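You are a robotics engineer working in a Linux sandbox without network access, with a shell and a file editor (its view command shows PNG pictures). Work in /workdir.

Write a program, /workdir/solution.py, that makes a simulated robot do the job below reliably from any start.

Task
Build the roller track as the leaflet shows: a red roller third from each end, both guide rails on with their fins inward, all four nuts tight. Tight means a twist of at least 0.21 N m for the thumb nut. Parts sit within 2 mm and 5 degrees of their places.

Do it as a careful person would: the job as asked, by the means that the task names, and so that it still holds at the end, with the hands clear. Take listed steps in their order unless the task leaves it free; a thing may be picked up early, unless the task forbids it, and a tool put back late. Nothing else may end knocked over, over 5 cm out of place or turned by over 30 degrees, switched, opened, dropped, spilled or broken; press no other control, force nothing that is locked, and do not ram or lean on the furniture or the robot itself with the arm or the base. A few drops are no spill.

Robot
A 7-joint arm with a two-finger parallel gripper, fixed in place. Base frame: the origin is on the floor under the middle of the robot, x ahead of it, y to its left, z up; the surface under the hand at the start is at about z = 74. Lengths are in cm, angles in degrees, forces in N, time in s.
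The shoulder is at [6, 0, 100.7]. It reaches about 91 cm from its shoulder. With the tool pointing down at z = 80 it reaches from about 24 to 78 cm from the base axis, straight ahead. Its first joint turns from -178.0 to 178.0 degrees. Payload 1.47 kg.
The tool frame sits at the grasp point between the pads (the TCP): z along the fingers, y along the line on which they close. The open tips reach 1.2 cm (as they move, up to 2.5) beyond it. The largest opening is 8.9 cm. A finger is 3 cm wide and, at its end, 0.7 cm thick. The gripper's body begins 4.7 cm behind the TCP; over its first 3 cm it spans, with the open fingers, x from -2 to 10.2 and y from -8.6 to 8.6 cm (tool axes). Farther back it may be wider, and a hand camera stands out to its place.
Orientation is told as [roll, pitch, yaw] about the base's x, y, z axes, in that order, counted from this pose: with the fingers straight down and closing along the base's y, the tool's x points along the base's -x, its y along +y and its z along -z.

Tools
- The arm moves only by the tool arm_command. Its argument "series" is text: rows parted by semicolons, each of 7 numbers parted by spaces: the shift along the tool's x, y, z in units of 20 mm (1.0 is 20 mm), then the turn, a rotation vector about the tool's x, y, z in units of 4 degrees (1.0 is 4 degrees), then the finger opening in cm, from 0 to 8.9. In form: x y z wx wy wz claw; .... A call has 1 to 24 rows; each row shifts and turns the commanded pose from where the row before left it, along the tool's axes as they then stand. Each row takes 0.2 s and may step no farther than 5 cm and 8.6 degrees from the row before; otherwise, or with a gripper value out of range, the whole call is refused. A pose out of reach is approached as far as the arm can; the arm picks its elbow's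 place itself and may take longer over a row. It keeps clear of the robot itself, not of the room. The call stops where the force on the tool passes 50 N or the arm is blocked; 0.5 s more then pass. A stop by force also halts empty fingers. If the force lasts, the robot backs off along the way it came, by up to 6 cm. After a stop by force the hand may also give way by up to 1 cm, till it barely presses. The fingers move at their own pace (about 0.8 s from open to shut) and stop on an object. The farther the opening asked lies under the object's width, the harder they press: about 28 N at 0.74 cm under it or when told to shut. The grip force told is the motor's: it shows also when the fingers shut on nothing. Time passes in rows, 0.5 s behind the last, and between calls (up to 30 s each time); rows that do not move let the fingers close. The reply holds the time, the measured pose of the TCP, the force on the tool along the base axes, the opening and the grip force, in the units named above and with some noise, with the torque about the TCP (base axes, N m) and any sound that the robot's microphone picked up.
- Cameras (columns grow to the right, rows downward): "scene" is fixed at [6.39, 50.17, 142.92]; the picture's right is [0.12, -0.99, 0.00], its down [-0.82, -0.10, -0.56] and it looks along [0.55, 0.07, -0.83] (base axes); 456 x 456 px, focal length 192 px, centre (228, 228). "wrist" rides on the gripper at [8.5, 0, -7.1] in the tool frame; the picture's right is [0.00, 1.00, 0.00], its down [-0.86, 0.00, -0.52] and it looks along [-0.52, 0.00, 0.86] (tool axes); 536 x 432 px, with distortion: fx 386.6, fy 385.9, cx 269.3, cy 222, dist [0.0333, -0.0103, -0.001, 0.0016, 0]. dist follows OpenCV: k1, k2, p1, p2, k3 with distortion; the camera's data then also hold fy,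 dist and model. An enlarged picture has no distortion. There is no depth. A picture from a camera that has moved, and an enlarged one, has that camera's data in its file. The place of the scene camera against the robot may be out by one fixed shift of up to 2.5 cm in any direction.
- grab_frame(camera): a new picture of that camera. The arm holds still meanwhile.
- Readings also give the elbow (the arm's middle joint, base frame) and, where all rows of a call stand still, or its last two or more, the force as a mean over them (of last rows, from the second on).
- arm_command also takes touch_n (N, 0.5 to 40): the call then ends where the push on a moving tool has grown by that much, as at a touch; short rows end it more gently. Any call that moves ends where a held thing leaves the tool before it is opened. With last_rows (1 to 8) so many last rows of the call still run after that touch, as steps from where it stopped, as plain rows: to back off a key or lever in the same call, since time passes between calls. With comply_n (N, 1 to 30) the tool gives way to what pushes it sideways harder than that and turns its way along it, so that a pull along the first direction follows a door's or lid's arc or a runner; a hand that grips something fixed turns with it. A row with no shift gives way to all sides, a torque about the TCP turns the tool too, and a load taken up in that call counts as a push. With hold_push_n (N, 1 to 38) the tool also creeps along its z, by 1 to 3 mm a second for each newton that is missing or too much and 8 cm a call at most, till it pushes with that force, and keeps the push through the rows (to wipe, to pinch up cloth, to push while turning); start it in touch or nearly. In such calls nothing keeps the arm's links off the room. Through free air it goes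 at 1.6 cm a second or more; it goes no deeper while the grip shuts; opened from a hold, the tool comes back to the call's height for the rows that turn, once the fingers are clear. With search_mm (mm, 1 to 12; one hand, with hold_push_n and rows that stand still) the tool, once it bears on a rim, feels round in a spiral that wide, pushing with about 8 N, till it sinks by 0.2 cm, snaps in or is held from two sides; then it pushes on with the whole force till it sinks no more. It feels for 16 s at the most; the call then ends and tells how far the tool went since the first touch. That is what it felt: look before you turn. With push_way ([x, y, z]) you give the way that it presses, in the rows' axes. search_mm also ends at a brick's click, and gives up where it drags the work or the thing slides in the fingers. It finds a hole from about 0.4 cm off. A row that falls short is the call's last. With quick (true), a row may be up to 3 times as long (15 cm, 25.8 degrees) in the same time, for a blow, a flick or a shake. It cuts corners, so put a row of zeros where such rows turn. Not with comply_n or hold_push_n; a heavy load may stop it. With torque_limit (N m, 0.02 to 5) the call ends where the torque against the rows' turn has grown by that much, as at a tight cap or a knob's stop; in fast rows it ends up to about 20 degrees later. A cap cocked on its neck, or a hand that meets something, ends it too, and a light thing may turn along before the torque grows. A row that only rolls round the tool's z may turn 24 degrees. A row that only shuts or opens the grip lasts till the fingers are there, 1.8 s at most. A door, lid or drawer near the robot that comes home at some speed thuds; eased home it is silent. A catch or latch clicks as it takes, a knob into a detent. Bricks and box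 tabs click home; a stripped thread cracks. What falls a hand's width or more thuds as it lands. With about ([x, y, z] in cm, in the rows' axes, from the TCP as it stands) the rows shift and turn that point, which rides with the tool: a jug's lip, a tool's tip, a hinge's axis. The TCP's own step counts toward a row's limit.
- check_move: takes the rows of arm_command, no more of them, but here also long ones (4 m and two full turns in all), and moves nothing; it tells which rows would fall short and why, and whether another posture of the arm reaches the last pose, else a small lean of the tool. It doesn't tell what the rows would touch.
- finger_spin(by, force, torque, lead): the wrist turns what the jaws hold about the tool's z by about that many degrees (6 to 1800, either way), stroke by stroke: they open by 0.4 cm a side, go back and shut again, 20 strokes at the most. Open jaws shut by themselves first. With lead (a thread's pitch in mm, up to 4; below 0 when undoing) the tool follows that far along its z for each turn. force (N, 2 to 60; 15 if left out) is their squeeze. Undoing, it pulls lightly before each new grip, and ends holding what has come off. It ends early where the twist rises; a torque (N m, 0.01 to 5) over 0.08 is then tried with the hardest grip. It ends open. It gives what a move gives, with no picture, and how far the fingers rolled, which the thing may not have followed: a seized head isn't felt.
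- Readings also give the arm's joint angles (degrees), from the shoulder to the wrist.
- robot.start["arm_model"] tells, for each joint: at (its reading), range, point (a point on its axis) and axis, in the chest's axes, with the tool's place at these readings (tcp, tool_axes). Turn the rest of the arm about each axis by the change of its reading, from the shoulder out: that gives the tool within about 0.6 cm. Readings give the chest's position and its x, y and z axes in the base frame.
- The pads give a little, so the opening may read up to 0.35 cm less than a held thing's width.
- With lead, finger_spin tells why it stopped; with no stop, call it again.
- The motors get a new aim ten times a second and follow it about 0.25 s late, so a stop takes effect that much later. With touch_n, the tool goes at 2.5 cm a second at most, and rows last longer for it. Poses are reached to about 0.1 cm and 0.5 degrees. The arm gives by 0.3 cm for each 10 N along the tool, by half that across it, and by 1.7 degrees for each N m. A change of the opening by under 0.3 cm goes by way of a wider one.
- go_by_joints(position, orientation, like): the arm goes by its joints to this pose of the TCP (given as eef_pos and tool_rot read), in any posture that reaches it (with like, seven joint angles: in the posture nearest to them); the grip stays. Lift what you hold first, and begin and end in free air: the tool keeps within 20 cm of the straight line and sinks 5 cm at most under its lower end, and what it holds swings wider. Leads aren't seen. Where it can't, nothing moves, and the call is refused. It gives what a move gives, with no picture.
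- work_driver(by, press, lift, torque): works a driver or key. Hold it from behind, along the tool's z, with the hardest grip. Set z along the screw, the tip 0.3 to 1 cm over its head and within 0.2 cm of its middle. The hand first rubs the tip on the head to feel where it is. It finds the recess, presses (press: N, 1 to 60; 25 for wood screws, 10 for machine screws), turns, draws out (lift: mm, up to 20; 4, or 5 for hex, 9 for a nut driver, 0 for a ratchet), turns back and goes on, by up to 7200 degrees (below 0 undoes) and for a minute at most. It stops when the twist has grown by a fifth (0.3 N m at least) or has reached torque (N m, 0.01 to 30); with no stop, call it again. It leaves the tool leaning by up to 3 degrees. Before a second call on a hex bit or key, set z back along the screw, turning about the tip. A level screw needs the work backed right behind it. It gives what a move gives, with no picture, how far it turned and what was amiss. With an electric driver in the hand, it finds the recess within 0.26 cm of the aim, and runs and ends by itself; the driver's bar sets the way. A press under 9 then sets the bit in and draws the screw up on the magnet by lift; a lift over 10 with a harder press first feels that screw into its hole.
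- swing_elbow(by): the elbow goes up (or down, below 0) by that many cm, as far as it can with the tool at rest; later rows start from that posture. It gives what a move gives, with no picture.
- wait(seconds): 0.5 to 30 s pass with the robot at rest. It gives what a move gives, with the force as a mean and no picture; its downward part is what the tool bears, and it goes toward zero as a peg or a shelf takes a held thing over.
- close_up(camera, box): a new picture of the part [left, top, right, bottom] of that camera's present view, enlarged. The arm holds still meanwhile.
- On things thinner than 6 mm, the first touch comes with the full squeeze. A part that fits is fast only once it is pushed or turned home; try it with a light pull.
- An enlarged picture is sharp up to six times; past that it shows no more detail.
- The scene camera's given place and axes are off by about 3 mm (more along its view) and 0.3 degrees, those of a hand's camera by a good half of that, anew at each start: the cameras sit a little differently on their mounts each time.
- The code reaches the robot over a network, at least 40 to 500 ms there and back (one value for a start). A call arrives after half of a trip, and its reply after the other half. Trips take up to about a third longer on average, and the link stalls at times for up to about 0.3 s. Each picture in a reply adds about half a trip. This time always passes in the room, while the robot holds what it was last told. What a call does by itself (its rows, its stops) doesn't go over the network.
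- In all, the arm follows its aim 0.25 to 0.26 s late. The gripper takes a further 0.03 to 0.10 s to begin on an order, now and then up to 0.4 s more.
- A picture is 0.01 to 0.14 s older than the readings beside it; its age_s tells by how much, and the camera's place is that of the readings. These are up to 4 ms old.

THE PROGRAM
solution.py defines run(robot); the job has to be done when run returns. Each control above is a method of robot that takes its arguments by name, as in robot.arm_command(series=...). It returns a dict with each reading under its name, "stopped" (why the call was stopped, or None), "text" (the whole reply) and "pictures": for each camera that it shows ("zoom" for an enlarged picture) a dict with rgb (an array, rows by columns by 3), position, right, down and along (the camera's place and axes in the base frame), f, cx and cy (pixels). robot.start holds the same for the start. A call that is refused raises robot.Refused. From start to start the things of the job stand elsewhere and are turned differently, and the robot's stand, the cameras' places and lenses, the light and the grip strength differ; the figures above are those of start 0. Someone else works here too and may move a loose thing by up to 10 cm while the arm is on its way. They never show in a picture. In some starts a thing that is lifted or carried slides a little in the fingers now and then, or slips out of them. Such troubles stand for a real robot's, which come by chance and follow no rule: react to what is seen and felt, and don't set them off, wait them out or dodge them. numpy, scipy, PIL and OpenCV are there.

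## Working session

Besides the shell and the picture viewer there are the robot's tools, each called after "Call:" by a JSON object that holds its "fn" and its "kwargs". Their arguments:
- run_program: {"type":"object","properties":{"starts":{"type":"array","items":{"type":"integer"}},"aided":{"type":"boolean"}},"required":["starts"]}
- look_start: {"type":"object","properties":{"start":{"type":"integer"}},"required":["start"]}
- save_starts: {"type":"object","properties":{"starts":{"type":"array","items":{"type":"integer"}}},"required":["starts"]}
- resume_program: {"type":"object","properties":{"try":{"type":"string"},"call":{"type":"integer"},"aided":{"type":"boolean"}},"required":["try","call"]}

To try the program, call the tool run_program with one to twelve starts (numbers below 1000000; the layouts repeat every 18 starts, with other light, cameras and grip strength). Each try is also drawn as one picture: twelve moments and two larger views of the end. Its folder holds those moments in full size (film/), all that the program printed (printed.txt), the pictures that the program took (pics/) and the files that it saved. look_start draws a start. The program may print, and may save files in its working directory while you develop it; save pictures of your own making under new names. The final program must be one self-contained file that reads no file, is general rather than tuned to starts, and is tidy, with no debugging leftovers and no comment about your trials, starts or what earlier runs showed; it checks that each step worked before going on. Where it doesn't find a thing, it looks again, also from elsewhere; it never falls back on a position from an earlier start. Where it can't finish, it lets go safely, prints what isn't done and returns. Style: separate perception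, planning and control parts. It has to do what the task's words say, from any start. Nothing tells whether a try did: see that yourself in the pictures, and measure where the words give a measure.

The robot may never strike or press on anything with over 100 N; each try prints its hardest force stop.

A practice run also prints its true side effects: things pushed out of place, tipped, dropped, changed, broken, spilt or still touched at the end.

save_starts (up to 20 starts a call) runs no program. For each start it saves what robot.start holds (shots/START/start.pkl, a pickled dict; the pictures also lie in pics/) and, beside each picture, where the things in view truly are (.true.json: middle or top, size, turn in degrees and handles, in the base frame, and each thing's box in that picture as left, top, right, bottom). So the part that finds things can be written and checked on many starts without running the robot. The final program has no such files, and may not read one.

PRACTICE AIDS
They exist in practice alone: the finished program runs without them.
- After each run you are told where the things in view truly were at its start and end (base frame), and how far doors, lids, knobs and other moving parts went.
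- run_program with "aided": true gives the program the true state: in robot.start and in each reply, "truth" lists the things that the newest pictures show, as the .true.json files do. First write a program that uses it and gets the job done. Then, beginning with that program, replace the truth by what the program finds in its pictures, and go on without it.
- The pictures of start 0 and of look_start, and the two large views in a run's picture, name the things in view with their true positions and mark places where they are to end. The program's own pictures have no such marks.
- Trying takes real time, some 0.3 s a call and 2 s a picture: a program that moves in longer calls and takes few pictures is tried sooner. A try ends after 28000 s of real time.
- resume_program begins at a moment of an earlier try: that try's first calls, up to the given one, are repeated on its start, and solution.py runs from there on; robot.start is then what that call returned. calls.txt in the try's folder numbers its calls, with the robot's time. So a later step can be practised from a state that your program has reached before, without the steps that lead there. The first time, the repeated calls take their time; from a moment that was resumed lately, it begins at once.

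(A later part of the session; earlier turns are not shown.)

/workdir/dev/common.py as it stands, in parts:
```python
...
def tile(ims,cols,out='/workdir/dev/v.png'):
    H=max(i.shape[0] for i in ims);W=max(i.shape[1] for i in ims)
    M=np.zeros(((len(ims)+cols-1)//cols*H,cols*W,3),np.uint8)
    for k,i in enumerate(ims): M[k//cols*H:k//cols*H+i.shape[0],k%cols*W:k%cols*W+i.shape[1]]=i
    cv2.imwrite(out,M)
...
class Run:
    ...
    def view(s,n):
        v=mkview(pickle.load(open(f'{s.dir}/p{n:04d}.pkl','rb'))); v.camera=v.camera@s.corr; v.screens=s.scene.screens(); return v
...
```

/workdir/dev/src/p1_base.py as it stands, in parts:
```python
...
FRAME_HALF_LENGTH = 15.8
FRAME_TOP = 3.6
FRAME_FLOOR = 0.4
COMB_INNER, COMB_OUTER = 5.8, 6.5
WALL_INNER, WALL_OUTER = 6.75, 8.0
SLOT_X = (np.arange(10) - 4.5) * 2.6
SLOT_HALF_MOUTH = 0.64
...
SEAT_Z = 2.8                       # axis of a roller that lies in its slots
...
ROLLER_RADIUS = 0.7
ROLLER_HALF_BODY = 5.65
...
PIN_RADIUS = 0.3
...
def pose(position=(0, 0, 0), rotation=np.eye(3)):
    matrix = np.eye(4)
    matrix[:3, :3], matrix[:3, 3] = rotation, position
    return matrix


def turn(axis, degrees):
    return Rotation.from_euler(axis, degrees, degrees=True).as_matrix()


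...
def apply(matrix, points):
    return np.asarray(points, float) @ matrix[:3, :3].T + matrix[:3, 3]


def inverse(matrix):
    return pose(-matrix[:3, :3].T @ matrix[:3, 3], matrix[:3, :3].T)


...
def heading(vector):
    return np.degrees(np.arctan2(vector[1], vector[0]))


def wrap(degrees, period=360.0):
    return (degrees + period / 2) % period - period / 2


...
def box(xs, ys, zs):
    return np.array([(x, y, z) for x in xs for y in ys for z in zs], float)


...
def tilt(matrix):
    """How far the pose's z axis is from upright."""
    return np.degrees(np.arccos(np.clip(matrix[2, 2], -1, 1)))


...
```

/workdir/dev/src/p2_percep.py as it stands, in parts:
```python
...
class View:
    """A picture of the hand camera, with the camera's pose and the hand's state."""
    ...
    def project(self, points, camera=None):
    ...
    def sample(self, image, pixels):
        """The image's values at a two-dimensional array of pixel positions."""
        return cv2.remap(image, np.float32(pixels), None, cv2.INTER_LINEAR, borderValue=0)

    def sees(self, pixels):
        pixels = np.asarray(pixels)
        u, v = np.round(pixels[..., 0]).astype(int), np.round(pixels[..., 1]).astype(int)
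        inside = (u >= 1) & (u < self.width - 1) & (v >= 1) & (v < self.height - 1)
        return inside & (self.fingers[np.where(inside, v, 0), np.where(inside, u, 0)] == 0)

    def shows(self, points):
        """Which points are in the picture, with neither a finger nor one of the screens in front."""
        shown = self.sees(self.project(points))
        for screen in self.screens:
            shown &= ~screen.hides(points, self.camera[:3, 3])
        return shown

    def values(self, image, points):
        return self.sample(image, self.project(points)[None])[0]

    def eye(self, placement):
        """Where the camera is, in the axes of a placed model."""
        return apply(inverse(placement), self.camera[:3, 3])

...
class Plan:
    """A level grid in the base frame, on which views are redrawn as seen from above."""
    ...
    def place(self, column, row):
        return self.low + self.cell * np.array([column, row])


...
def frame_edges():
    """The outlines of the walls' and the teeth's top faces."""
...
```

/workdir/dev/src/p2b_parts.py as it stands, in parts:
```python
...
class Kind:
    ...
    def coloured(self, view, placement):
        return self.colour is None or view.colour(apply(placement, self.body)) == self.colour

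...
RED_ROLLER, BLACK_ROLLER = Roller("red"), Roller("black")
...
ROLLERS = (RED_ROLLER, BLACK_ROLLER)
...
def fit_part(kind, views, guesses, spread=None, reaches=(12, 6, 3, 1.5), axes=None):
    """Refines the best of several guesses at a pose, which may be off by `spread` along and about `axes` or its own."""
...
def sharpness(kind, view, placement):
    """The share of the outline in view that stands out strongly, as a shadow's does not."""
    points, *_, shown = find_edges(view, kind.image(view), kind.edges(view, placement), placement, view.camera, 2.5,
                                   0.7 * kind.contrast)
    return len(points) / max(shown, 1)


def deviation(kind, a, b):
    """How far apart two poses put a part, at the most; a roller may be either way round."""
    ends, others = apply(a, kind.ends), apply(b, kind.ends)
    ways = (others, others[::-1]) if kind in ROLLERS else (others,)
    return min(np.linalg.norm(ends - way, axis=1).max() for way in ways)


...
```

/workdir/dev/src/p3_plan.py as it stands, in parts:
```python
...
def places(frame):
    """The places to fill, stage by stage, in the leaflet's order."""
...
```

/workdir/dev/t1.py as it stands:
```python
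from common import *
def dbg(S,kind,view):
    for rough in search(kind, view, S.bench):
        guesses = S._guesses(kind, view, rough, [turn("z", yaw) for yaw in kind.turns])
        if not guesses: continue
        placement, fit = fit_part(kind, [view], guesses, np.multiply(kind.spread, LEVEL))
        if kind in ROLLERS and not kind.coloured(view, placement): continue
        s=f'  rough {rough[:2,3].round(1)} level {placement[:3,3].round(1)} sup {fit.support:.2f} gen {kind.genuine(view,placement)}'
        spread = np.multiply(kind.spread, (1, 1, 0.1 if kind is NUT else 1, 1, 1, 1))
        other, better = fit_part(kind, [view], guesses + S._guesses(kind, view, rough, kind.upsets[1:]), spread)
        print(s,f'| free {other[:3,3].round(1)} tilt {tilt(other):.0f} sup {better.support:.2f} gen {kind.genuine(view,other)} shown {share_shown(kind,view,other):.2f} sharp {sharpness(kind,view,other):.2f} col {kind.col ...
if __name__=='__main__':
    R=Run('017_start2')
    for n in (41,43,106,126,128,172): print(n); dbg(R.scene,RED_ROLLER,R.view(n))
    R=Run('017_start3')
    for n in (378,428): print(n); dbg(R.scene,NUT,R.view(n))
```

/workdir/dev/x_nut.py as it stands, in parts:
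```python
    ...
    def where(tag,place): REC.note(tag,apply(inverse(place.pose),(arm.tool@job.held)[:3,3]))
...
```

```bash
cd /workdir/dev; cat > t2.py <<'E'
from t1 import *
R=Run('018_start6')
import os
for n in (275,277,279,425,429,441,455):
    if os.path.exists(f'{R.dir}/p{n:04d}.pkl'):
        print(n); dbg(R.scene,BLACK_ROLLER,R.view(n))
E
python3 t2.py
```

```text
279
  rough [50.  10.4] level [49.7 10.4 75.6] sup 0.84 gen False | free [50.1 10.4 76.3] tilt 12 sup 0.86 gen False shown 0.96 sharp 0.80 col True
  rough [47.8 -1.8] level [49.7 -0.8 78.3] sup 0.92 gen True | free [49.2 -1.4 76.8] tilt 2 sup 0.90 gen False shown 0.93 sharp 0.87 col True
  rough [51.4  3.8] level [51.4  3.6 75.6] sup 0.94 gen False | free [50.8  3.9 76.8] tilt 0 sup 0.96 gen False shown 0.88 sharp 0.93 col True
  rough [51.4 -4.4] level [51.4 -4.6 75.6] sup 0.99 gen False | free [51.4 -4.  76.8] tilt 0 sup 0.98 gen False shown 0.64 sharp 1.00 col True
  rough [51.4  1. ] level [50.8  1.7 78.3] sup 0.89 gen True | free [50.6  1.2 76.9] tilt 1 sup 0.94 gen False shown 0.91 sharp 0.93 col True
  rough [44.6 12.2] level [44.7 11.8 75.6] sup 0.29 gen False | free [44.4 12.  74.7] tilt 1 sup 0.29 gen True shown 0.78 sharp 0.08 col True
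  rough [47.6  7.6] level [47.6  7.2 75.6] sup 0.33 gen False | free [47.6  7.2 75.5] tilt 2 sup 0.34 gen False shown 0.81 sharp 0.32 col False
425
  rough [47.3 21.2] level [47.3 21.3 75.6] sup 0.58 gen True | free [47.1 21.4 74.8] tilt 3 sup 0.58 gen True shown 1.00 sharp 0.49 col True
  rough [51.5 -4.4] level [51.5 -4.8 75.6] sup 1.00 gen False | free [51.6 -4.  76.7] tilt 1 sup 1.00 gen False shown 0.62 sharp 0.80 col True
  rough [51.5 11.6] level [50.6 11.8 75.6] sup 0.89 gen False | free [50.7 11.8 76.1] tilt 9 sup 0.89 gen False shown 0.90 sharp 0.85 col True
  rough [51.5  9. ] level [50.7  9.3 78.3] sup 0.90 gen True | free [50.2  9.1 76.6] tilt 0 sup 0.95 gen True shown 0.94 sharp 0.78 col True
  rough [47.5  2.6] level [48.5  3.3 78.3] sup 0.45 gen True | free [47.2  2.3 75.7] tilt 0 sup 0.47 gen False shown 0.76 sharp 0.39 col True
  rough [51.5 -2. ] level [51.4 -2.1 75.6] sup 1.00 gen False | free [51.5 -1.5 76.6] tilt 2 sup 1.00 gen False shown 0.61 sharp 0.83 col True
  rough [51.5  0.8] level [50.4  0.4 75.6] sup 0.50 gen False | free [49.7 -2.6 69.4] tilt 2 sup 0.91 gen False shown 0.86 sharp 0.86 col True
  rough [47.7 -6.2] level [47.9 -4.2 78.3] sup 0.30 gen True | free [47.8 -4.2 78.3] tilt 0 sup 0.35 gen True shown 0.65 sharp 0.04 col True
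  rough [51.5  6.8] level [50.7  6.9 75.6] sup 0.52 gen False | free [50.5  6.6 74.5] tilt 2 sup 0.52 gen False shown 0.91 sharp 0.52 col False
  rough [51.9  4.4] level [51.9  4.4 75.6] sup 0.36 gen False | free [51.8  4.3 75.2] tilt 1 sup 0.38 gen False shown 0.82 sharp 0.16 col True
429
  rough [51.4 11.6] level [50.7 11.8 75.6] sup 0.91 gen False | free [50.6 11.8 76.2] tilt 10 sup 0.90 gen False shown 0.91 sharp 0.85 col True
  rough [51.6 -1.8] level [51.6 -2.1 75.6] sup 1.00 gen False | free [51.6 -1.5 76.6] tilt 0 sup 0.98 gen False shown 0.68 sharp 0.92 col True
  rough [51.4  9. ] level [51.   8.9 75.6] sup 0.95 gen False | free [51.3  9.1 76.8] tilt 1 sup 0.95 gen False shown 0.84 sharp 0.93 col True
  rough [51.4 -4.8] level [51.4 -4.7 75.6] sup 1.00 gen False | free [51.5 -4.1 76.6] tilt 2 sup 1.00 gen False shown 0.72 sharp 0.77 col True
  rough [47.4  2.6] level [48.4  3.2 78.3] sup 0.45 gen True | free [47.4  2.3 75.7] tilt 0 sup 0.48 gen False shown 0.79 sharp 0.45 col True
  rough [51.4  0.6] level [51.6  0.6 75.6] sup 0.92 gen False | free [49.9 -2.3 69.5] tilt 5 sup 0.92 gen False shown 1.00 sharp 0.79 col True
  rough [51.4  6.8] level [50.7  7.4 78.3] sup 0.38 gen False | free [50.8  7.5 78.7] tilt 4 sup 0.39 gen False shown 1.00 sharp 0.41 col True
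  rough [35. 26.] level [33.9 25.9 75.6] sup 0.93 gen True | free [34.8 25.6 75.8] tilt 2 sup 0.72 gen True shown 0.31 sharp 0.82 col True
  rough [51.8  4.4] level [51.3  5.1 78.3] sup 0.28 gen True | free [51.3  5.  78. ] tilt 0 sup 0.28 gen True shown 1.00 sharp 0.22 col True
441
  rough [50.2 -9.7] level [50.  -9.9 75.6] sup 0.99 gen False | free [49.8 -9.3 76.6] tilt 0 sup 1.00 gen False shown 0.91 sharp 1.00 col True
  rough [51.4 11.7] level [50.7 11.9 75.6] sup 0.90 gen False | free [51.1 11.8 76. ] tilt 8 sup 0.92 gen False shown 0.87 sharp 0.86 col True
  rough [51.4  1.3] level [51.3  1.  75.6] sup 0.96 gen False | free [51.   0.9 75.4] tilt 5 sup 0.94 gen False shown 0.87 sharp 0.94 col True
  rough [51.4  9.3] level [51.4  9.2 75.6] sup 0.88 gen False | free [51.4  9.1 76.8] tilt 0 sup 0.86 gen False shown 0.84 sharp 0.73 col True
  rough [51.4 -1.7] level [50.8 -1.  78.3] sup 0.91 gen True | free [50.7 -1.3 76.9] tilt 1 sup 0.95 gen False shown 0.91 sharp 0.96 col True
  rough [51.4 -4.3] level [51.3 -4.4 75.6] sup 0.95 gen False | free [50.9 -4.  76.7] tilt 0 sup 0.96 gen False shown 0.89 sharp 0.96 col True
  rough [51.4  3.5] level [51.7  3.8 75.6] sup 0.87 gen False | free [50.8  3.8 75.8] tilt 17 sup 0.84 gen False shown 0.99 sharp 0.48 col True
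  rough [47.4  7.9] level [47.1  8.1 75.6] sup 0.35 gen False | free [47.1  8.1 75.6] tilt 0 sup 0.37 gen False shown 0.76 sharp 0.23 col True
  rough [37.  21.5] level [36.3 21.6 75.6] sup 0.64 gen False | free [36.6 21.6 75.8] tilt 0 sup 0.55 gen False shown 0.44 sharp 0.72 col True
455
  rough [51.3 11.7] level [50.6 11.8 75.6] sup 0.92 gen False | free [51.  11.8 76. ] tilt 9 sup 0.92 gen False shown 0.87 sharp 0.86 col True
  rough [51.3 -1.7] level [51.6 -2.  75.6] sup 0.98 gen False | free [50.9 -1.5 76.7] tilt 1 sup 0.97 gen False shown 0.78 sharp 0.92 col True
  rough [51.3  9.1] level [50.7  9.3 78.3] sup 0.91 gen True | free [50.9  9.1 76.8] tilt 1 sup 0.96 gen False shown 0.88 sharp 0.84 col True
  rough [51.3 -4.5] level [51.3 -4.7 75.6] sup 1.00 gen False | free [51.3 -4.1 76.6] tilt 2 sup 1.00 gen False shown 0.71 sharp 0.95 col True
  rough [51.3  0.7] level [50.8  1.8 78.3] sup 0.83 gen True | free [49.9 -1.6 70.4] tilt 3 sup 0.90 gen False shown 1.00 sharp 0.88 col True
  rough [47.5  2.7] level [48.4  3.2 78.3] sup 0.46 gen True | free [47.5  2.4 75.7] tilt 0 sup 0.48 gen False shown 0.78 sharp 0.46 col True
  rough [47.3  7.5] level [46.6  7.4 75.6] sup 0.28 gen False | free [46.6  7.3 75.1] tilt 1 sup 0.31 gen False shown 0.72 sharp 0.22 col True
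  rough [51.3  6.9] level [50.2  7.  75.6] sup 0.60 gen False | free [50.6  7.5 78.7] tilt 1 sup 0.54 gen False shown 1.00 sharp 0.35 col True
  rough [35.5 25.3] level [35.3 25.1 75.6] sup 0.68 gen True | free [35.4 25.1 75.5] tilt 1 sup 0.67 gen True shown 0.31 sharp 0.79 col True
  rough [51.9  4.5] level [52.3  4.6 75.6] sup 0.33 gen False | free [52.2  4.6 75.8] tilt 1 sup 0.32 gen False shown 0.78 sharp 0.17 col True
```

```bash
cd /workdir/dev; cat > t3.py <<'E'
from common import *
ims=[]
for run,n in (('018_start6',441),('018_start6',429),('018_start2',408),('018_start2',430)):
    R=Run(run); v=R.view(n)
    P=Plan((-17,-9),(17,9),4.0,0.045)
    pts=apply(R.frame,P.points*(1,-1,1))
    im=v.sample(np.log(v.rgb+8),v.project(pts))
    im=np.uint8(np.clip((im-3.2)/(5.5-3.2),0,1)*255)[:,:,::-1].copy()
    cv2.putText(im,str(n),(5,22),0,0.7,(0,0,255),2); ims.append(im)
tile(ims,2)
E
python3 t3.py
```

```text
(no output)
```

View /workdir/dev/v.png

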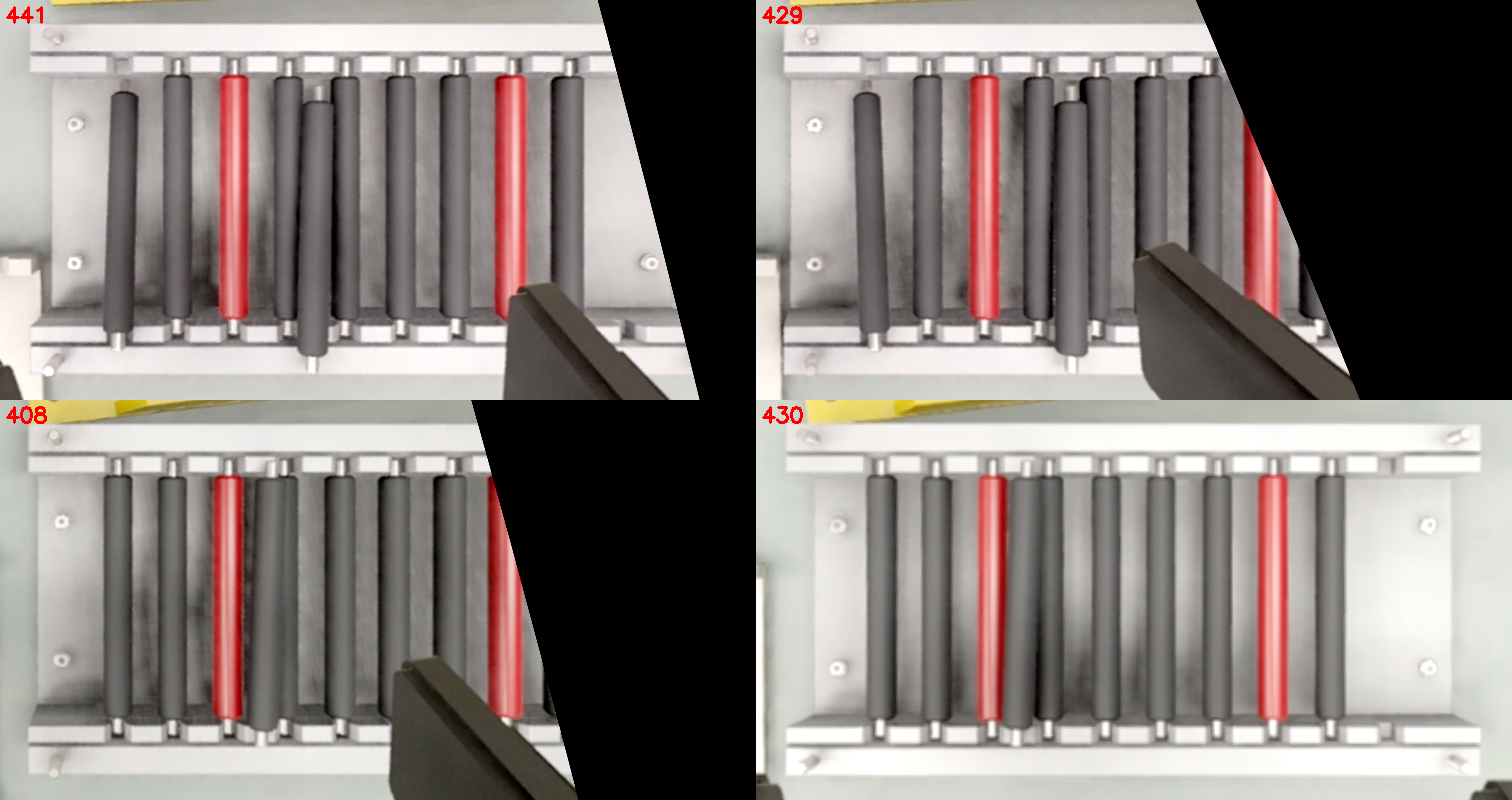

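```bash
cd /workdir/dev; cp -r src src_bak3; cat > n_stray.py <<'E'
def resting_rollers(seated):
    """The middles and directions, in the frame's axes, with which a roller can lie on it and on these seated ones."""
    grid = box(np.arange(-65, 66) * 0.26, np.arange(-20, 21) * 0.4, np.radians(np.arange(0, 180, 3)))
    ways = np.c_[np.cos(grid[:, 2]), np.sin(grid[:, 2])]
    runs = np.array([0.8, 2, 3, 4, 4.8, 5.6, 6.0, 6.4])
    radii = np.where(runs > ROLLER_HALF_BODY, PIN_RADIUS, ROLLER_RADIUS)

    def axis_heights(end):
        x, y = grid[:, :1] + end * runs * ways[:, :1], np.abs(grid[:, 1:2] + end * runs * ways[:, 1:])
        slotted = (np.abs(wrap(x - SLOT_X[0], SLOT_PITCH)) < SLOT_HALF_MOUTH) & (np.abs(x) < SLOT_X[-1] + 1) & (y < WALL_INNER)
        heights = radii + np.select([(np.abs(x) > FRAME_HALF_LENGTH) | (y > WALL_OUTER), y < COMB_INNER, slotted],
                                    [0, FRAME_FLOOR, SEAT_Z - PIN_RADIUS + 0.7 * (radii > PIN_RADIUS)], FRAME_TOP)
        for seat in seated:
            rise = ((radii + ROLLER_RADIUS) ** 2 - (x - seat) ** 2) * (y < ROLLER_HALF_BODY)
            heights = np.maximum(heights, (rise > 0) * (SEAT_Z + np.sqrt(rise.clip(0))))
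        return np.float32(heights)

    back, front = axis_heights(-1)[:, :, None], axis_heights(1)[:, None, :]
    slopes = (front - back) / np.float32(runs[:, None] + runs)
    levels = (back + slopes * np.float32(runs[:, None])).reshape(len(grid), -1)
    directions = np.c_[ways, slopes.reshape(len(grid), -1)[np.arange(len(grid)), levels.argmax(axis=1)]]
    return np.c_[grid[:, :2], levels.max(axis=1)], directions / np.linalg.norm(directions, axis=1, keepdims=True)


def likeness(kind, view, middles, directions):
    """How well the view bears out rollers with these middles and directions: from -1 to 1."""
    image = cv2.GaussianBlur(kind.image(view), (0, 0), 0.8)
    across = np.cross(directions, view.camera[:3, 3] - middles)
    across /= np.linalg.norm(across, axis=1, keepdims=True)

    def value(run, offset):
        pixels = np.round(view.project(middles + run * directions + offset * across)).astype(int)
        return np.where(view.sees(pixels), image[pixels[:, 1] % view.height, pixels[:, 0] % view.width], np.nan)

    steps = [value(run, 0.53 * side) - value(run, 0.9 * side) for run in np.linspace(-5.2, 5.2, 8) for side in (-1, 1)]
    steps += [value(5.2 * end, offset) - value(6.2 * end, offset) for end in (-1, 1) for offset in (-0.3, 0, 0.3)]
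    return np.nan_to_num(np.tanh(np.array(steps) / (0.5 * kind.contrast))).mean(axis=0)


def fallen_rollers(kind, views, scene):
    seated = [apply(inverse(scene.frame), place.pose[:3, 3])[0] for place in scene.filled if place.kind in ROLLERS]
    t=time.time()
    middles, directions = resting_rollers(seated)
    middles, directions = apply(scene.frame, middles), directions @ scene.frame[:3, :3].T
    print(time.time()-t)
    scores = np.mean([likeness(kind, view, middles, directions) for view in views], axis=0)
    print(time.time()-t)
    for _ in range(6):
        best = scores.argmax()
        guess = pose(middles[best], turn("z", heading(directions[best])) @ turn("y", -np.degrees(np.arcsin(directions[best, 2]))))
        placement, fit = fit_part(kind, views, [guess], np.multiply(kind.spread, 0.4), (4, 2.5, 1.5))
        L=inverse(scene.frame)
        print(f'{scores[best]:.2f}', (L@guess)[:3,3].round(2), round(heading((L@guess)[:3,0])), round(tilt(guess)), '->', (L@placement)[:3,3].round(2), round(heading((L@placement)[:3,0])), round(tilt(placement)), f'sup {fit.support:.2f} dev {deviation(kind,guess,placement):.2f}', [round(sharpness(kind,v,placement),2) for v in views], [kind.coloured(v,placement) for v in views])
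        offsets = middles - middles[best]
        scores[(np.linalg.norm(np.cross(offsets, directions[best]), axis=1) < 0.9) & (np.abs(directions @ directions[best]) > 0.95)] = -1
        yield placement
E
cat > t4.py <<'E'
from common import *
SLOT_PITCH=2.6
exec(open('n_stray.py').read())
if __name__=='__main__':
  for run,ns,fill in (('018_start6',(455,429,441),(1,2,3,4,5,6,7,8)),('018_start2',(430,408,426),(1,2,3,4,5,6,7,8))):
    R=Run(run); P=places(R.frame)
    R.scene.filled=[p for p in P[0]+P[1] if int(p.name.split()[-1])-1 in fill]
    vs=[R.view(n) for n in ns]
    print(run,[v.eye(R.frame).round(0) for v in vs])
    list(fallen_rollers(BLACK_ROLLER,vs,R.scene))
E
python3 t4.py; python3 - <<'E'
import os; os.chdir('/workdir/dev')
exec(open('common.py').read())
for run,rng in (('018_start6',range(420,460)),('018_start2',range(400,432))):
    R=Run(run)
    for n in rng:
        if os.path.exists(f'{R.dir}/p{n:04d}.pkl'):
            v=R.view(n); print(run,n,v.eye(R.frame).round(0), round(v.shows(apply(R.frame,frame_edges().points)).mean(),2))
E
```

```text
018_start6 [array([-12.,   3.,  30.]), array([-13.,   2.,  30.]), array([-7.,  3., 30.])]
0.9713494777679443
4.01008415222168
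0.96 [-11.7  -0.8   2.5] 90 14 -> [-11.79  -0.48   2.63] 91 15 sup 0.96 dev 0.41 [0.87, 0.88, 0.89] [True, True, True]
0.88 [-11.7   -0.4    3.39] 90 5 -> [-11.8   -0.47   2.62] 91 15 sup 0.96 dev 1.72 [0.88, 0.89, 0.88] [True, True, True]
0.74 [-6.5  6.   4.3] 0 0 -> [-6.66  6.15  3.94] 0 1 sup 0.52 dev 0.46 [0.59, 0.56, 0.59] [False, False, False]
0.73 [-1.56  0.8   4.18] 90 0 -> [-1.49  0.59  4.28] 90 1 sup 0.57 dev 0.32 [0.47, 0.44, 0.92] [True, True, True]
0.73 [0.78 0.8  4.1 ] 90 0 -> [1.32 1.15 2.92] 90 0 sup 0.94 dev 1.35 [0.94, 0.87, 0.96] [True, True, True]
0.71 [-4.16  0.4   4.18] 90 0 -> [-4.13  0.33  3.82] 88 0 sup 0.61 dev 0.41 [0.39, 0.48, 0.44] [True, True, True]
018_start2 [array([-0.,  2., 39.]), array([-12.,   4.,  30.]), array([11., 12., 27.])]
0.9611673355102539
3.6165030002593994
0.63 [-11.7   0.    2.8] 90 0 -> [-11.7    0.08   2.93] 90 0 sup 0.96 dev 0.17 [0.96, 0.86, 0.0] [True, True, False]
0.53 [-1.3  6.   4.3] 0 0 -> [-1.19  6.08  3.61] 0 0 sup 0.66 dev 0.73 [0.56, 0.56, 0.53] [False, False, False]
0.48 [0.52 0.4  4.13] 90 2 -> [0.62 0.2  4.19] 90 0 sup 0.63 dev 0.35 [0.16, 0.94, 0.03] [True, True, True]
0.45 [5.2  3.2  4.24] 147 1 -> [5.28 3.1  4.42] 147 2 sup 0.18 dev 0.30 [0.22, 0.22, 0.06] [False, True, True]
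0.44 [5.46 0.4  4.11] 90 2 -> [5.51 0.22 4.23] 89 1 sup 0.72 dev 0.31 [0.48, 0.85, 0.51] [False, False, True]
0.43 [8.84 0.8  4.17] 87 1 -> [8.89 0.68 3.74] 89 3 sup 0.58 dev 0.83 [0.95, 0.0, 0.11] [True, False, True]
018_start6 423 [-0.  5. 49.] 0.99
018_start6 425 [-13.   3.  27.] 0.52
018_start6 427 [-27.  -3.  49.] 0.4
018_start6 429 [-13.   2.  30.] 0.57
018_start6 431 [27. -3. 50.] 0.42
018_start6 433 [32. -6. 47.] 0.66
018_start6 435 [-0.  6. 47.] 1.0
018_start6 437 [-12.   3.  30.] 0.6
018_start6 439 [-32.  -6.  47.] 0.66
018_start6 441 [-7.  3. 30.] 0.8
018_start6 443 [-44.  -0.  49.] 0.04
018_start6 445 [-16.  16.  49.] 0.54
018_start6 447 [16. 16. 49.] 0.56
018_start6 449 [11. 11. 28.] 0.46
018_start6 451 [43. -1. 49.] 0.05
018_start6 453 [-0.  2. 40.] 0.99
018_start6 455 [-12.   3.  30.] 0.6
018_start6 457 [-13.   3.  29.] 0.56
018_start6 459 [-0.  5. 50.] 0.99
018_start2 400 [-12.   4.  28.] 0.54
018_start2 402 [-4. 13. 27.] 0.42
018_start2 404 [-9. 12. 27.] 0.35
018_start2 406 [ 1. 10. 49.] 0.81
018_start2 408 [-12.   4.  30.] 0.59
018_start2 410 [-27.   5.  49.] 0.18
018_start2 412 [28. -2. 49.] 0.22
018_start2 414 [31. -5. 46.] 0.72
018_start2 416 [ 2. 10. 46.] 1.0
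018_start2 418 [-32.   3.  46.] 0.77
018_start2 420 [-43.  10.  49.] 0.0
018_start2 422 [-13.  22.  49.] 0.33
018_start2 424 [19. 18. 49.] 0.36
018_start2 426 [11. 12. 27.] 0.41
018_start2 428 [44. -1. 49.] 0.0
018_start2 430 [-0.  2. 39.] 0.98
```

```bash
cd /workdir/dev; cat > t5.py <<'E'
from t4 import *
REC.on=False
def logdark(v): return -np.log(v.rgb[...,1]+0.05*v.light)*0.5
for img in (View.darkness,logdark):
  BLACK_ROLLER.image=img
  for run,ns,fill in (('018_start6',(453,433,439),(1,2,3,4,5,6,7,8)),('018_start6',(453,441,429),(1,2,3,4,5,6,7,8)),('018_start2',(430,408,414),(0,1,2,3,4,5,6,7,8)),('018_start2',(430,418,414),(0,1,2,3,4,5,6,7,8))):
    R=Run(run); P=places(R.frame)
    R.scene.filled=[p for p in P[0]+P[1] if int(p.name.split()[-1])-1 in fill]
    vs=[R.view(n) for n in ns]
    print(run,img.__name__,ns)
    list(fallen_rollers(BLACK_ROLLER,vs,R.scene))
E
python3 t5.py | grep -vE '^[0-9]\.[0-9]{6}'
```

```text
018_start6 darkness (453, 433, 439)
0.68 [-11.7  -0.8   2.5] 90 14 -> [-11.8   -0.45   2.58] 91 15 sup 0.97 dev 0.40 [0.96, 0.92, 0.93] [True, True, True]
0.59 [0.52 0.   3.96] 90 0 -> [ 0.51 -0.06  3.97] 90 0 sup 0.56 dev 0.07 [0.1, 0.67, 0.81] [True, True, True]
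0.56 [ 3.12 -4.8   4.2 ] 0 0 -> [ 2.99 -5.01  3.94] 0 1 sup 0.44 dev 0.41 [0.39, 0.43, 0.43] [True, True, True]
0.52 [-11.44  -0.4    3.39] 87 5 -> [-11.8   -0.46   2.58] 91 15 sup 0.98 dev 1.90 [0.96, 0.92, 0.92] [True, True, True]
0.51 [5.72 0.   4.01] 87 1 -> [ 5.79 -0.11  4.07] 85 3 sup 0.52 dev 0.37 [0.58, 0.73, 0.95] [False, True, False]
0.50 [-9.88 -4.8   3.81] 6 26 -> [-9.59 -5.08  3.63] 6 26 sup 0.34 dev 0.46 [0.33, 0.25, 0.26] [True, True, True]
018_start6 darkness (453, 441, 429)
0.97 [-11.7  -0.8   2.5] 90 14 -> [-11.8   -0.48   2.59] 91 15 sup 0.97 dev 0.37 [0.96, 0.87, 0.89] [True, True, True]
0.88 [-11.7   -0.4    3.39] 90 5 -> [-11.8   -0.48   2.59] 91 14 sup 0.97 dev 1.72 [0.96, 0.87, 0.89] [True, True, True]
0.70 [-6.5  6.   4.3] 0 0 -> [-6.3   6.2   2.94] 0 1 sup 0.63 dev 1.46 [0.14, 0.23, 0.25] [False, False, False]
0.67 [-1.56  0.8   4.17] 87 1 -> [-1.25  0.75  3.16] 90 5 sup 0.71 dev 1.55 [0.73, 0.92, 0.44] [True, True, True]
0.65 [-9.1  -4.8   3.99] 0 3 -> [-9.18 -5.05  3.69] 0 1 sup 0.42 dev 0.54 [0.46, 0.36, 0.36] [True, True, True]
0.62 [-11.96   0.8    2.5 ] 87 14 -> [-11.82   0.86   2.26] 91 14 sup 0.90 dev 2.95 [0.89, 0.84, 0.87] [True, True, True]
018_start2 darkness (430, 408, 414)
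0.58 [0.52 0.   3.96] 90 0 -> [ 0.67 -0.07  4.11] 90 0 sup 0.75 dev 0.23 [0.14, 1.0, 0.59] [True, True, True]
0.58 [ 3.38 -0.4   4.1 ] 93 1 -> [ 3.39 -0.14  4.26] 94 2 sup 0.40 dev 0.38 [0.36, 0.47, 0.54] [True, True, True]
0.56 [-1.82 -0.4   4.1 ] 90 0 -> [-1.79 -0.07  4.22] 90 0 sup 0.70 dev 0.37 [0.05, 0.8, 0.53] [True, True, True]
0.55 [-5.2 -4.8  4.2] 3 0 -> [-5.43 -5.02  3.73] 0 0 sup 0.36 dev 0.73 [0.48, 0.35, 0.54] [True, True, True]
0.54 [5.98 0.4  4.1 ] 87 1 -> [6.04 0.48 4.02] 87 4 sup 0.39 dev 0.38 [0.55, 0.48, 0.45] [False, False, True]
0.52 [-10.66   0.     3.9 ] 90 0 -> [-10.59   0.1    3.89] 90 1 sup 0.61 dev 0.16 [0.11, 0.09, 1.0] [True, True, True]
018_start2 darkness (430, 418, 414)
0.69 [0.52 0.   3.96] 90 0 -> [ 0.48 -0.03  3.88] 90 0 sup 0.66 dev 0.10 [0.15, 0.67, 0.59] [True, True, True]
0.67 [-2.08 -0.    3.96] 90 0 -> [-2.03 -0.03  3.94] 90 0 sup 0.64 dev 0.09 [0.09, 0.82, 0.58] [True, True, True]
0.66 [-5.2 -4.8  4.2] 3 0 -> [-5.31 -5.    3.99] 0 1 sup 0.42 dev 0.52 [0.45, 0.49, 0.53] [True, True, True]
0.61 [3.12 0.   3.96] 90 0 -> [ 3.01 -0.01  3.93] 90 0 sup 0.73 dev 0.13 [0.11, 0.87, 0.56] [True, True, True]
0.61 [-8.06  0.    3.9 ] 90 0 -> [-8.18 -0.02  3.86] 90 0 sup 0.51 dev 0.14 [0.1, 0.57, 0.97] [True, True, True]
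0.61 [ 5.46 -0.    3.9 ] 90 0 -> [ 5.53 -0.01  3.95] 90 0 sup 0.76 dev 0.09 [0.47, 0.95, 0.55] [True, False, True]
018_start6 logdark (453, 433, 439)
0.68 [-11.7  -0.8   2.5] 90 14 -> [-11.79  -0.44   2.58] 91 15 sup 0.99 dev 0.42 [0.97, 0.92, 0.97] [True, True, True]
0.60 [0.52 0.   3.96] 90 0 -> [ 0.49 -0.06  4.  ] 90 0 sup 0.46 dev 0.08 [0.11, 0.97, 0.84] [True, True, True]
0.56 [ 3.12 -4.8   4.2 ] 0 0 -> [ 3.02 -5.01  3.82] 0 1 sup 0.45 dev 0.54 [0.45, 0.49, 0.44] [True, True, True]
0.51 [-11.44  -0.4    3.39] 87 5 -> [-11.57  -0.3    3.25] 88 6 sup 0.65 dev 0.36 [0.91, 0.92, 0.33] [True, True, True]
0.50 [5.72 0.   4.01] 87 1 -> [ 5.84 -0.07  4.  ] 86 5 sup 0.59 dev 0.44 [0.57, 0.96, 0.82] [False, True, False]
0.49 [-10.14  -5.2    3.79] 6 26 -> [-10.12  -5.13   3.27] 6 26 sup 0.35 dev 0.54 [0.31, 0.26, 0.33] [True, True, True]
018_start6 logdark (453, 441, 429)
0.98 [-11.7  -0.8   2.5] 90 14 -> [-11.8   -0.48   2.58] 91 15 sup 0.98 dev 0.37 [0.97, 0.93, 0.93] [True, True, True]
0.89 [-11.7   -0.4    3.39] 90 5 -> [-11.8   -0.48   2.58] 91 15 sup 0.98 dev 1.76 [0.97, 0.93, 0.93] [True, True, True]
0.70 [-6.5  6.   4.3] 0 0 -> [-6.31  6.23  3.12] 0 2 sup 0.47 dev 1.36 [0.53, 0.51, 0.52] [False, False, False]
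0.68 [-1.56  0.8   4.17] 87 1 -> [-1.26  0.66  3.22] 90 5 sup 0.67 dev 1.56 [0.93, 0.89, 0.43] [True, True, True]
0.66 [-9.1  -4.8   3.99] 3 3 -> [-9.25 -4.99  3.84] 1 4 sup 0.41 dev 0.40 [0.46, 0.37, 0.37] [True, True, True]
0.62 [-4.16  0.4   4.18] 90 0 -> [-4.07  0.38  3.66] 88 10 sup 0.65 dev 1.48 [0.65, 0.91, 0.88] [True, True, True]
018_start2 logdark (430, 408, 414)
0.59 [ 3.38 -0.4   4.1 ] 93 1 -> [ 3.45 -0.03  4.32] 93 5 sup 0.54 dev 0.73 [0.5, 0.39, 0.56] [True, True, True]
0.58 [0.52 0.   3.96] 90 0 -> [ 0.73 -0.05  3.94] 89 1 sup 0.75 dev 0.29 [0.07, 1.0, 0.59] [True, True, True]
0.57 [-5.2 -4.8  4.2] 3 0 -> [-5.41 -4.99  3.74] 0 0 sup 0.38 dev 0.68 [0.49, 0.33, 0.55] [True, True, True]
0.57 [-1.82 -0.4   4.1 ] 90 0 -> [-1.73 -0.04  4.06] 90 1 sup 0.71 dev 0.42 [0.05, 0.91, 0.7] [True, True, True]
0.54 [5.98 0.4  4.1 ] 87 1 -> [6.02 0.27 4.06] 87 4 sup 0.41 dev 0.37 [0.55, 0.5, 0.9] [False, False, True]
0.53 [-4.16  0.    4.17] 87 1 -> [-4.05 -0.07  4.34] 88 0 sup 0.51 dev 0.28 [0.38, 0.09, 0.36] [True, True, True]
018_start2 logdark (430, 418, 414)
0.70 [-2.08 -0.    3.96] 90 0 -> [-2.01 -0.01  3.92] 90 0 sup 0.57 dev 0.12 [0.09, 0.86, 0.72] [True, True, True]
0.69 [-5.2 -4.8  4.2] 3 0 -> [-5.31 -4.96  4.08] 0 1 sup 0.42 dev 0.46 [0.48, 0.46, 0.55] [True, True, True]
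0.68 [0.52 0.   3.96] 90 0 -> [ 0.59 -0.03  3.76] 90 1 sup 0.67 dev 0.27 [0.11, 0.69, 0.58] [True, True, True]
0.63 [-8.06  0.    3.9 ] 90 0 -> [-8.22 -0.04  3.84] 90 0 sup 0.51 dev 0.19 [0.27, 0.88, 0.98] [True, True, True]
0.60 [3.12 0.   3.96] 90 0 -> [3.11 0.   3.82] 89 0 sup 0.72 dev 0.17 [0.09, 0.89, 0.56] [True, True, True]
0.60 [ 5.46 -0.    3.9 ] 90 0 -> [5.58 0.02 3.82] 90 1 sup 0.74 dev 0.22 [0.43, 0.98, 0.97] [False, False, True]
```

```bash
cd /workdir/dev; cat > t6.py <<'E'
from common import *
import re,os
for run in sorted(os.listdir('../runs')):
    d=f'../runs/{run}'
    if not os.path.exists(d+'/cal.pkl') or run<'014': continue
    L=open(d+'/log.txt').read().split('\n'); n=0; got=[]
    on=False
    for l in L:
        if 'grab_frame' in l: n=int(l.split()[0])
        if l.startswith('# ===== near guide rail 0'): got=[n]; break
    if not got: continue
    R=Run(run); v=R.view(got[0])
    def val(xs,z): return np.array([np.median(v.values(v.rgb[...,1],apply(R.frame,box((x,),np.linspace(-4.5,4.5,19),(z,))))) for x in xs])
    print(run,got,v.eye(R.frame).round(0),'light',v.light,'rollers',val(SLOT_X,2.8).round(0),'gaps',val((SLOT_X[1:]+SLOT_X[:-1])/2,2.8).round(0))
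E
python3 t6.py
```

```text
016_start0 [202] [-0.  2. 39.] light 153.0 rollers [51. 55. 93. 56. 56. 58. 61. 81. 63. 64.] gaps [86. 71. 70. 75. 79. 80. 79. 79. 79.]
016_start1 [204] [-0.  2. 39.] light 167.0 rollers [ 59.  60. 100.  63.  66.  66.  69. 106.  71.  71.] gaps [103.  85.  88.  92.  90.  84.  89.  90.  90.]
016_start17 [207] [-0.  2. 39.] light 162.0 rollers [58. 57. 83. 60. 66. 64. 65. 98. 69. 68.] gaps [103.  71.  74.  76.  80.  74.  74.  71.  69.]
016_start9 [201] [ 0.  2. 39.] light 178.0 rollers [ 68.  68. 133.  72.  76.  76.  75. 123.  78.  77.] gaps [108.  97. 103. 104. 106. 105. 102. 105. 101.]
017_start3 [19] [ 26. -12.  49.] light 185.0 rollers [  0.   0.   0.  42.  51.  51.  44.  38. 139. 182.] gaps [  0.   0.  49.  52.  52.  43.  40.  42. 179.]
018_start12 [25] [ 27. -13.  50.] light 175.0 rollers [  0.   0.   0.   0. 164. 160. 159. 148. 159. 177.] gaps [  0.   0.   0.  49. 160. 160. 153. 144. 173.]
018_start7 [22] [ 26. -18.  49.] light 184.0 rollers [  0.   0.   0.   0.   0. 165. 167. 165. 166. 170.] gaps [  0.   0.   0.   0. 161. 166. 165. 164. 168.]
```

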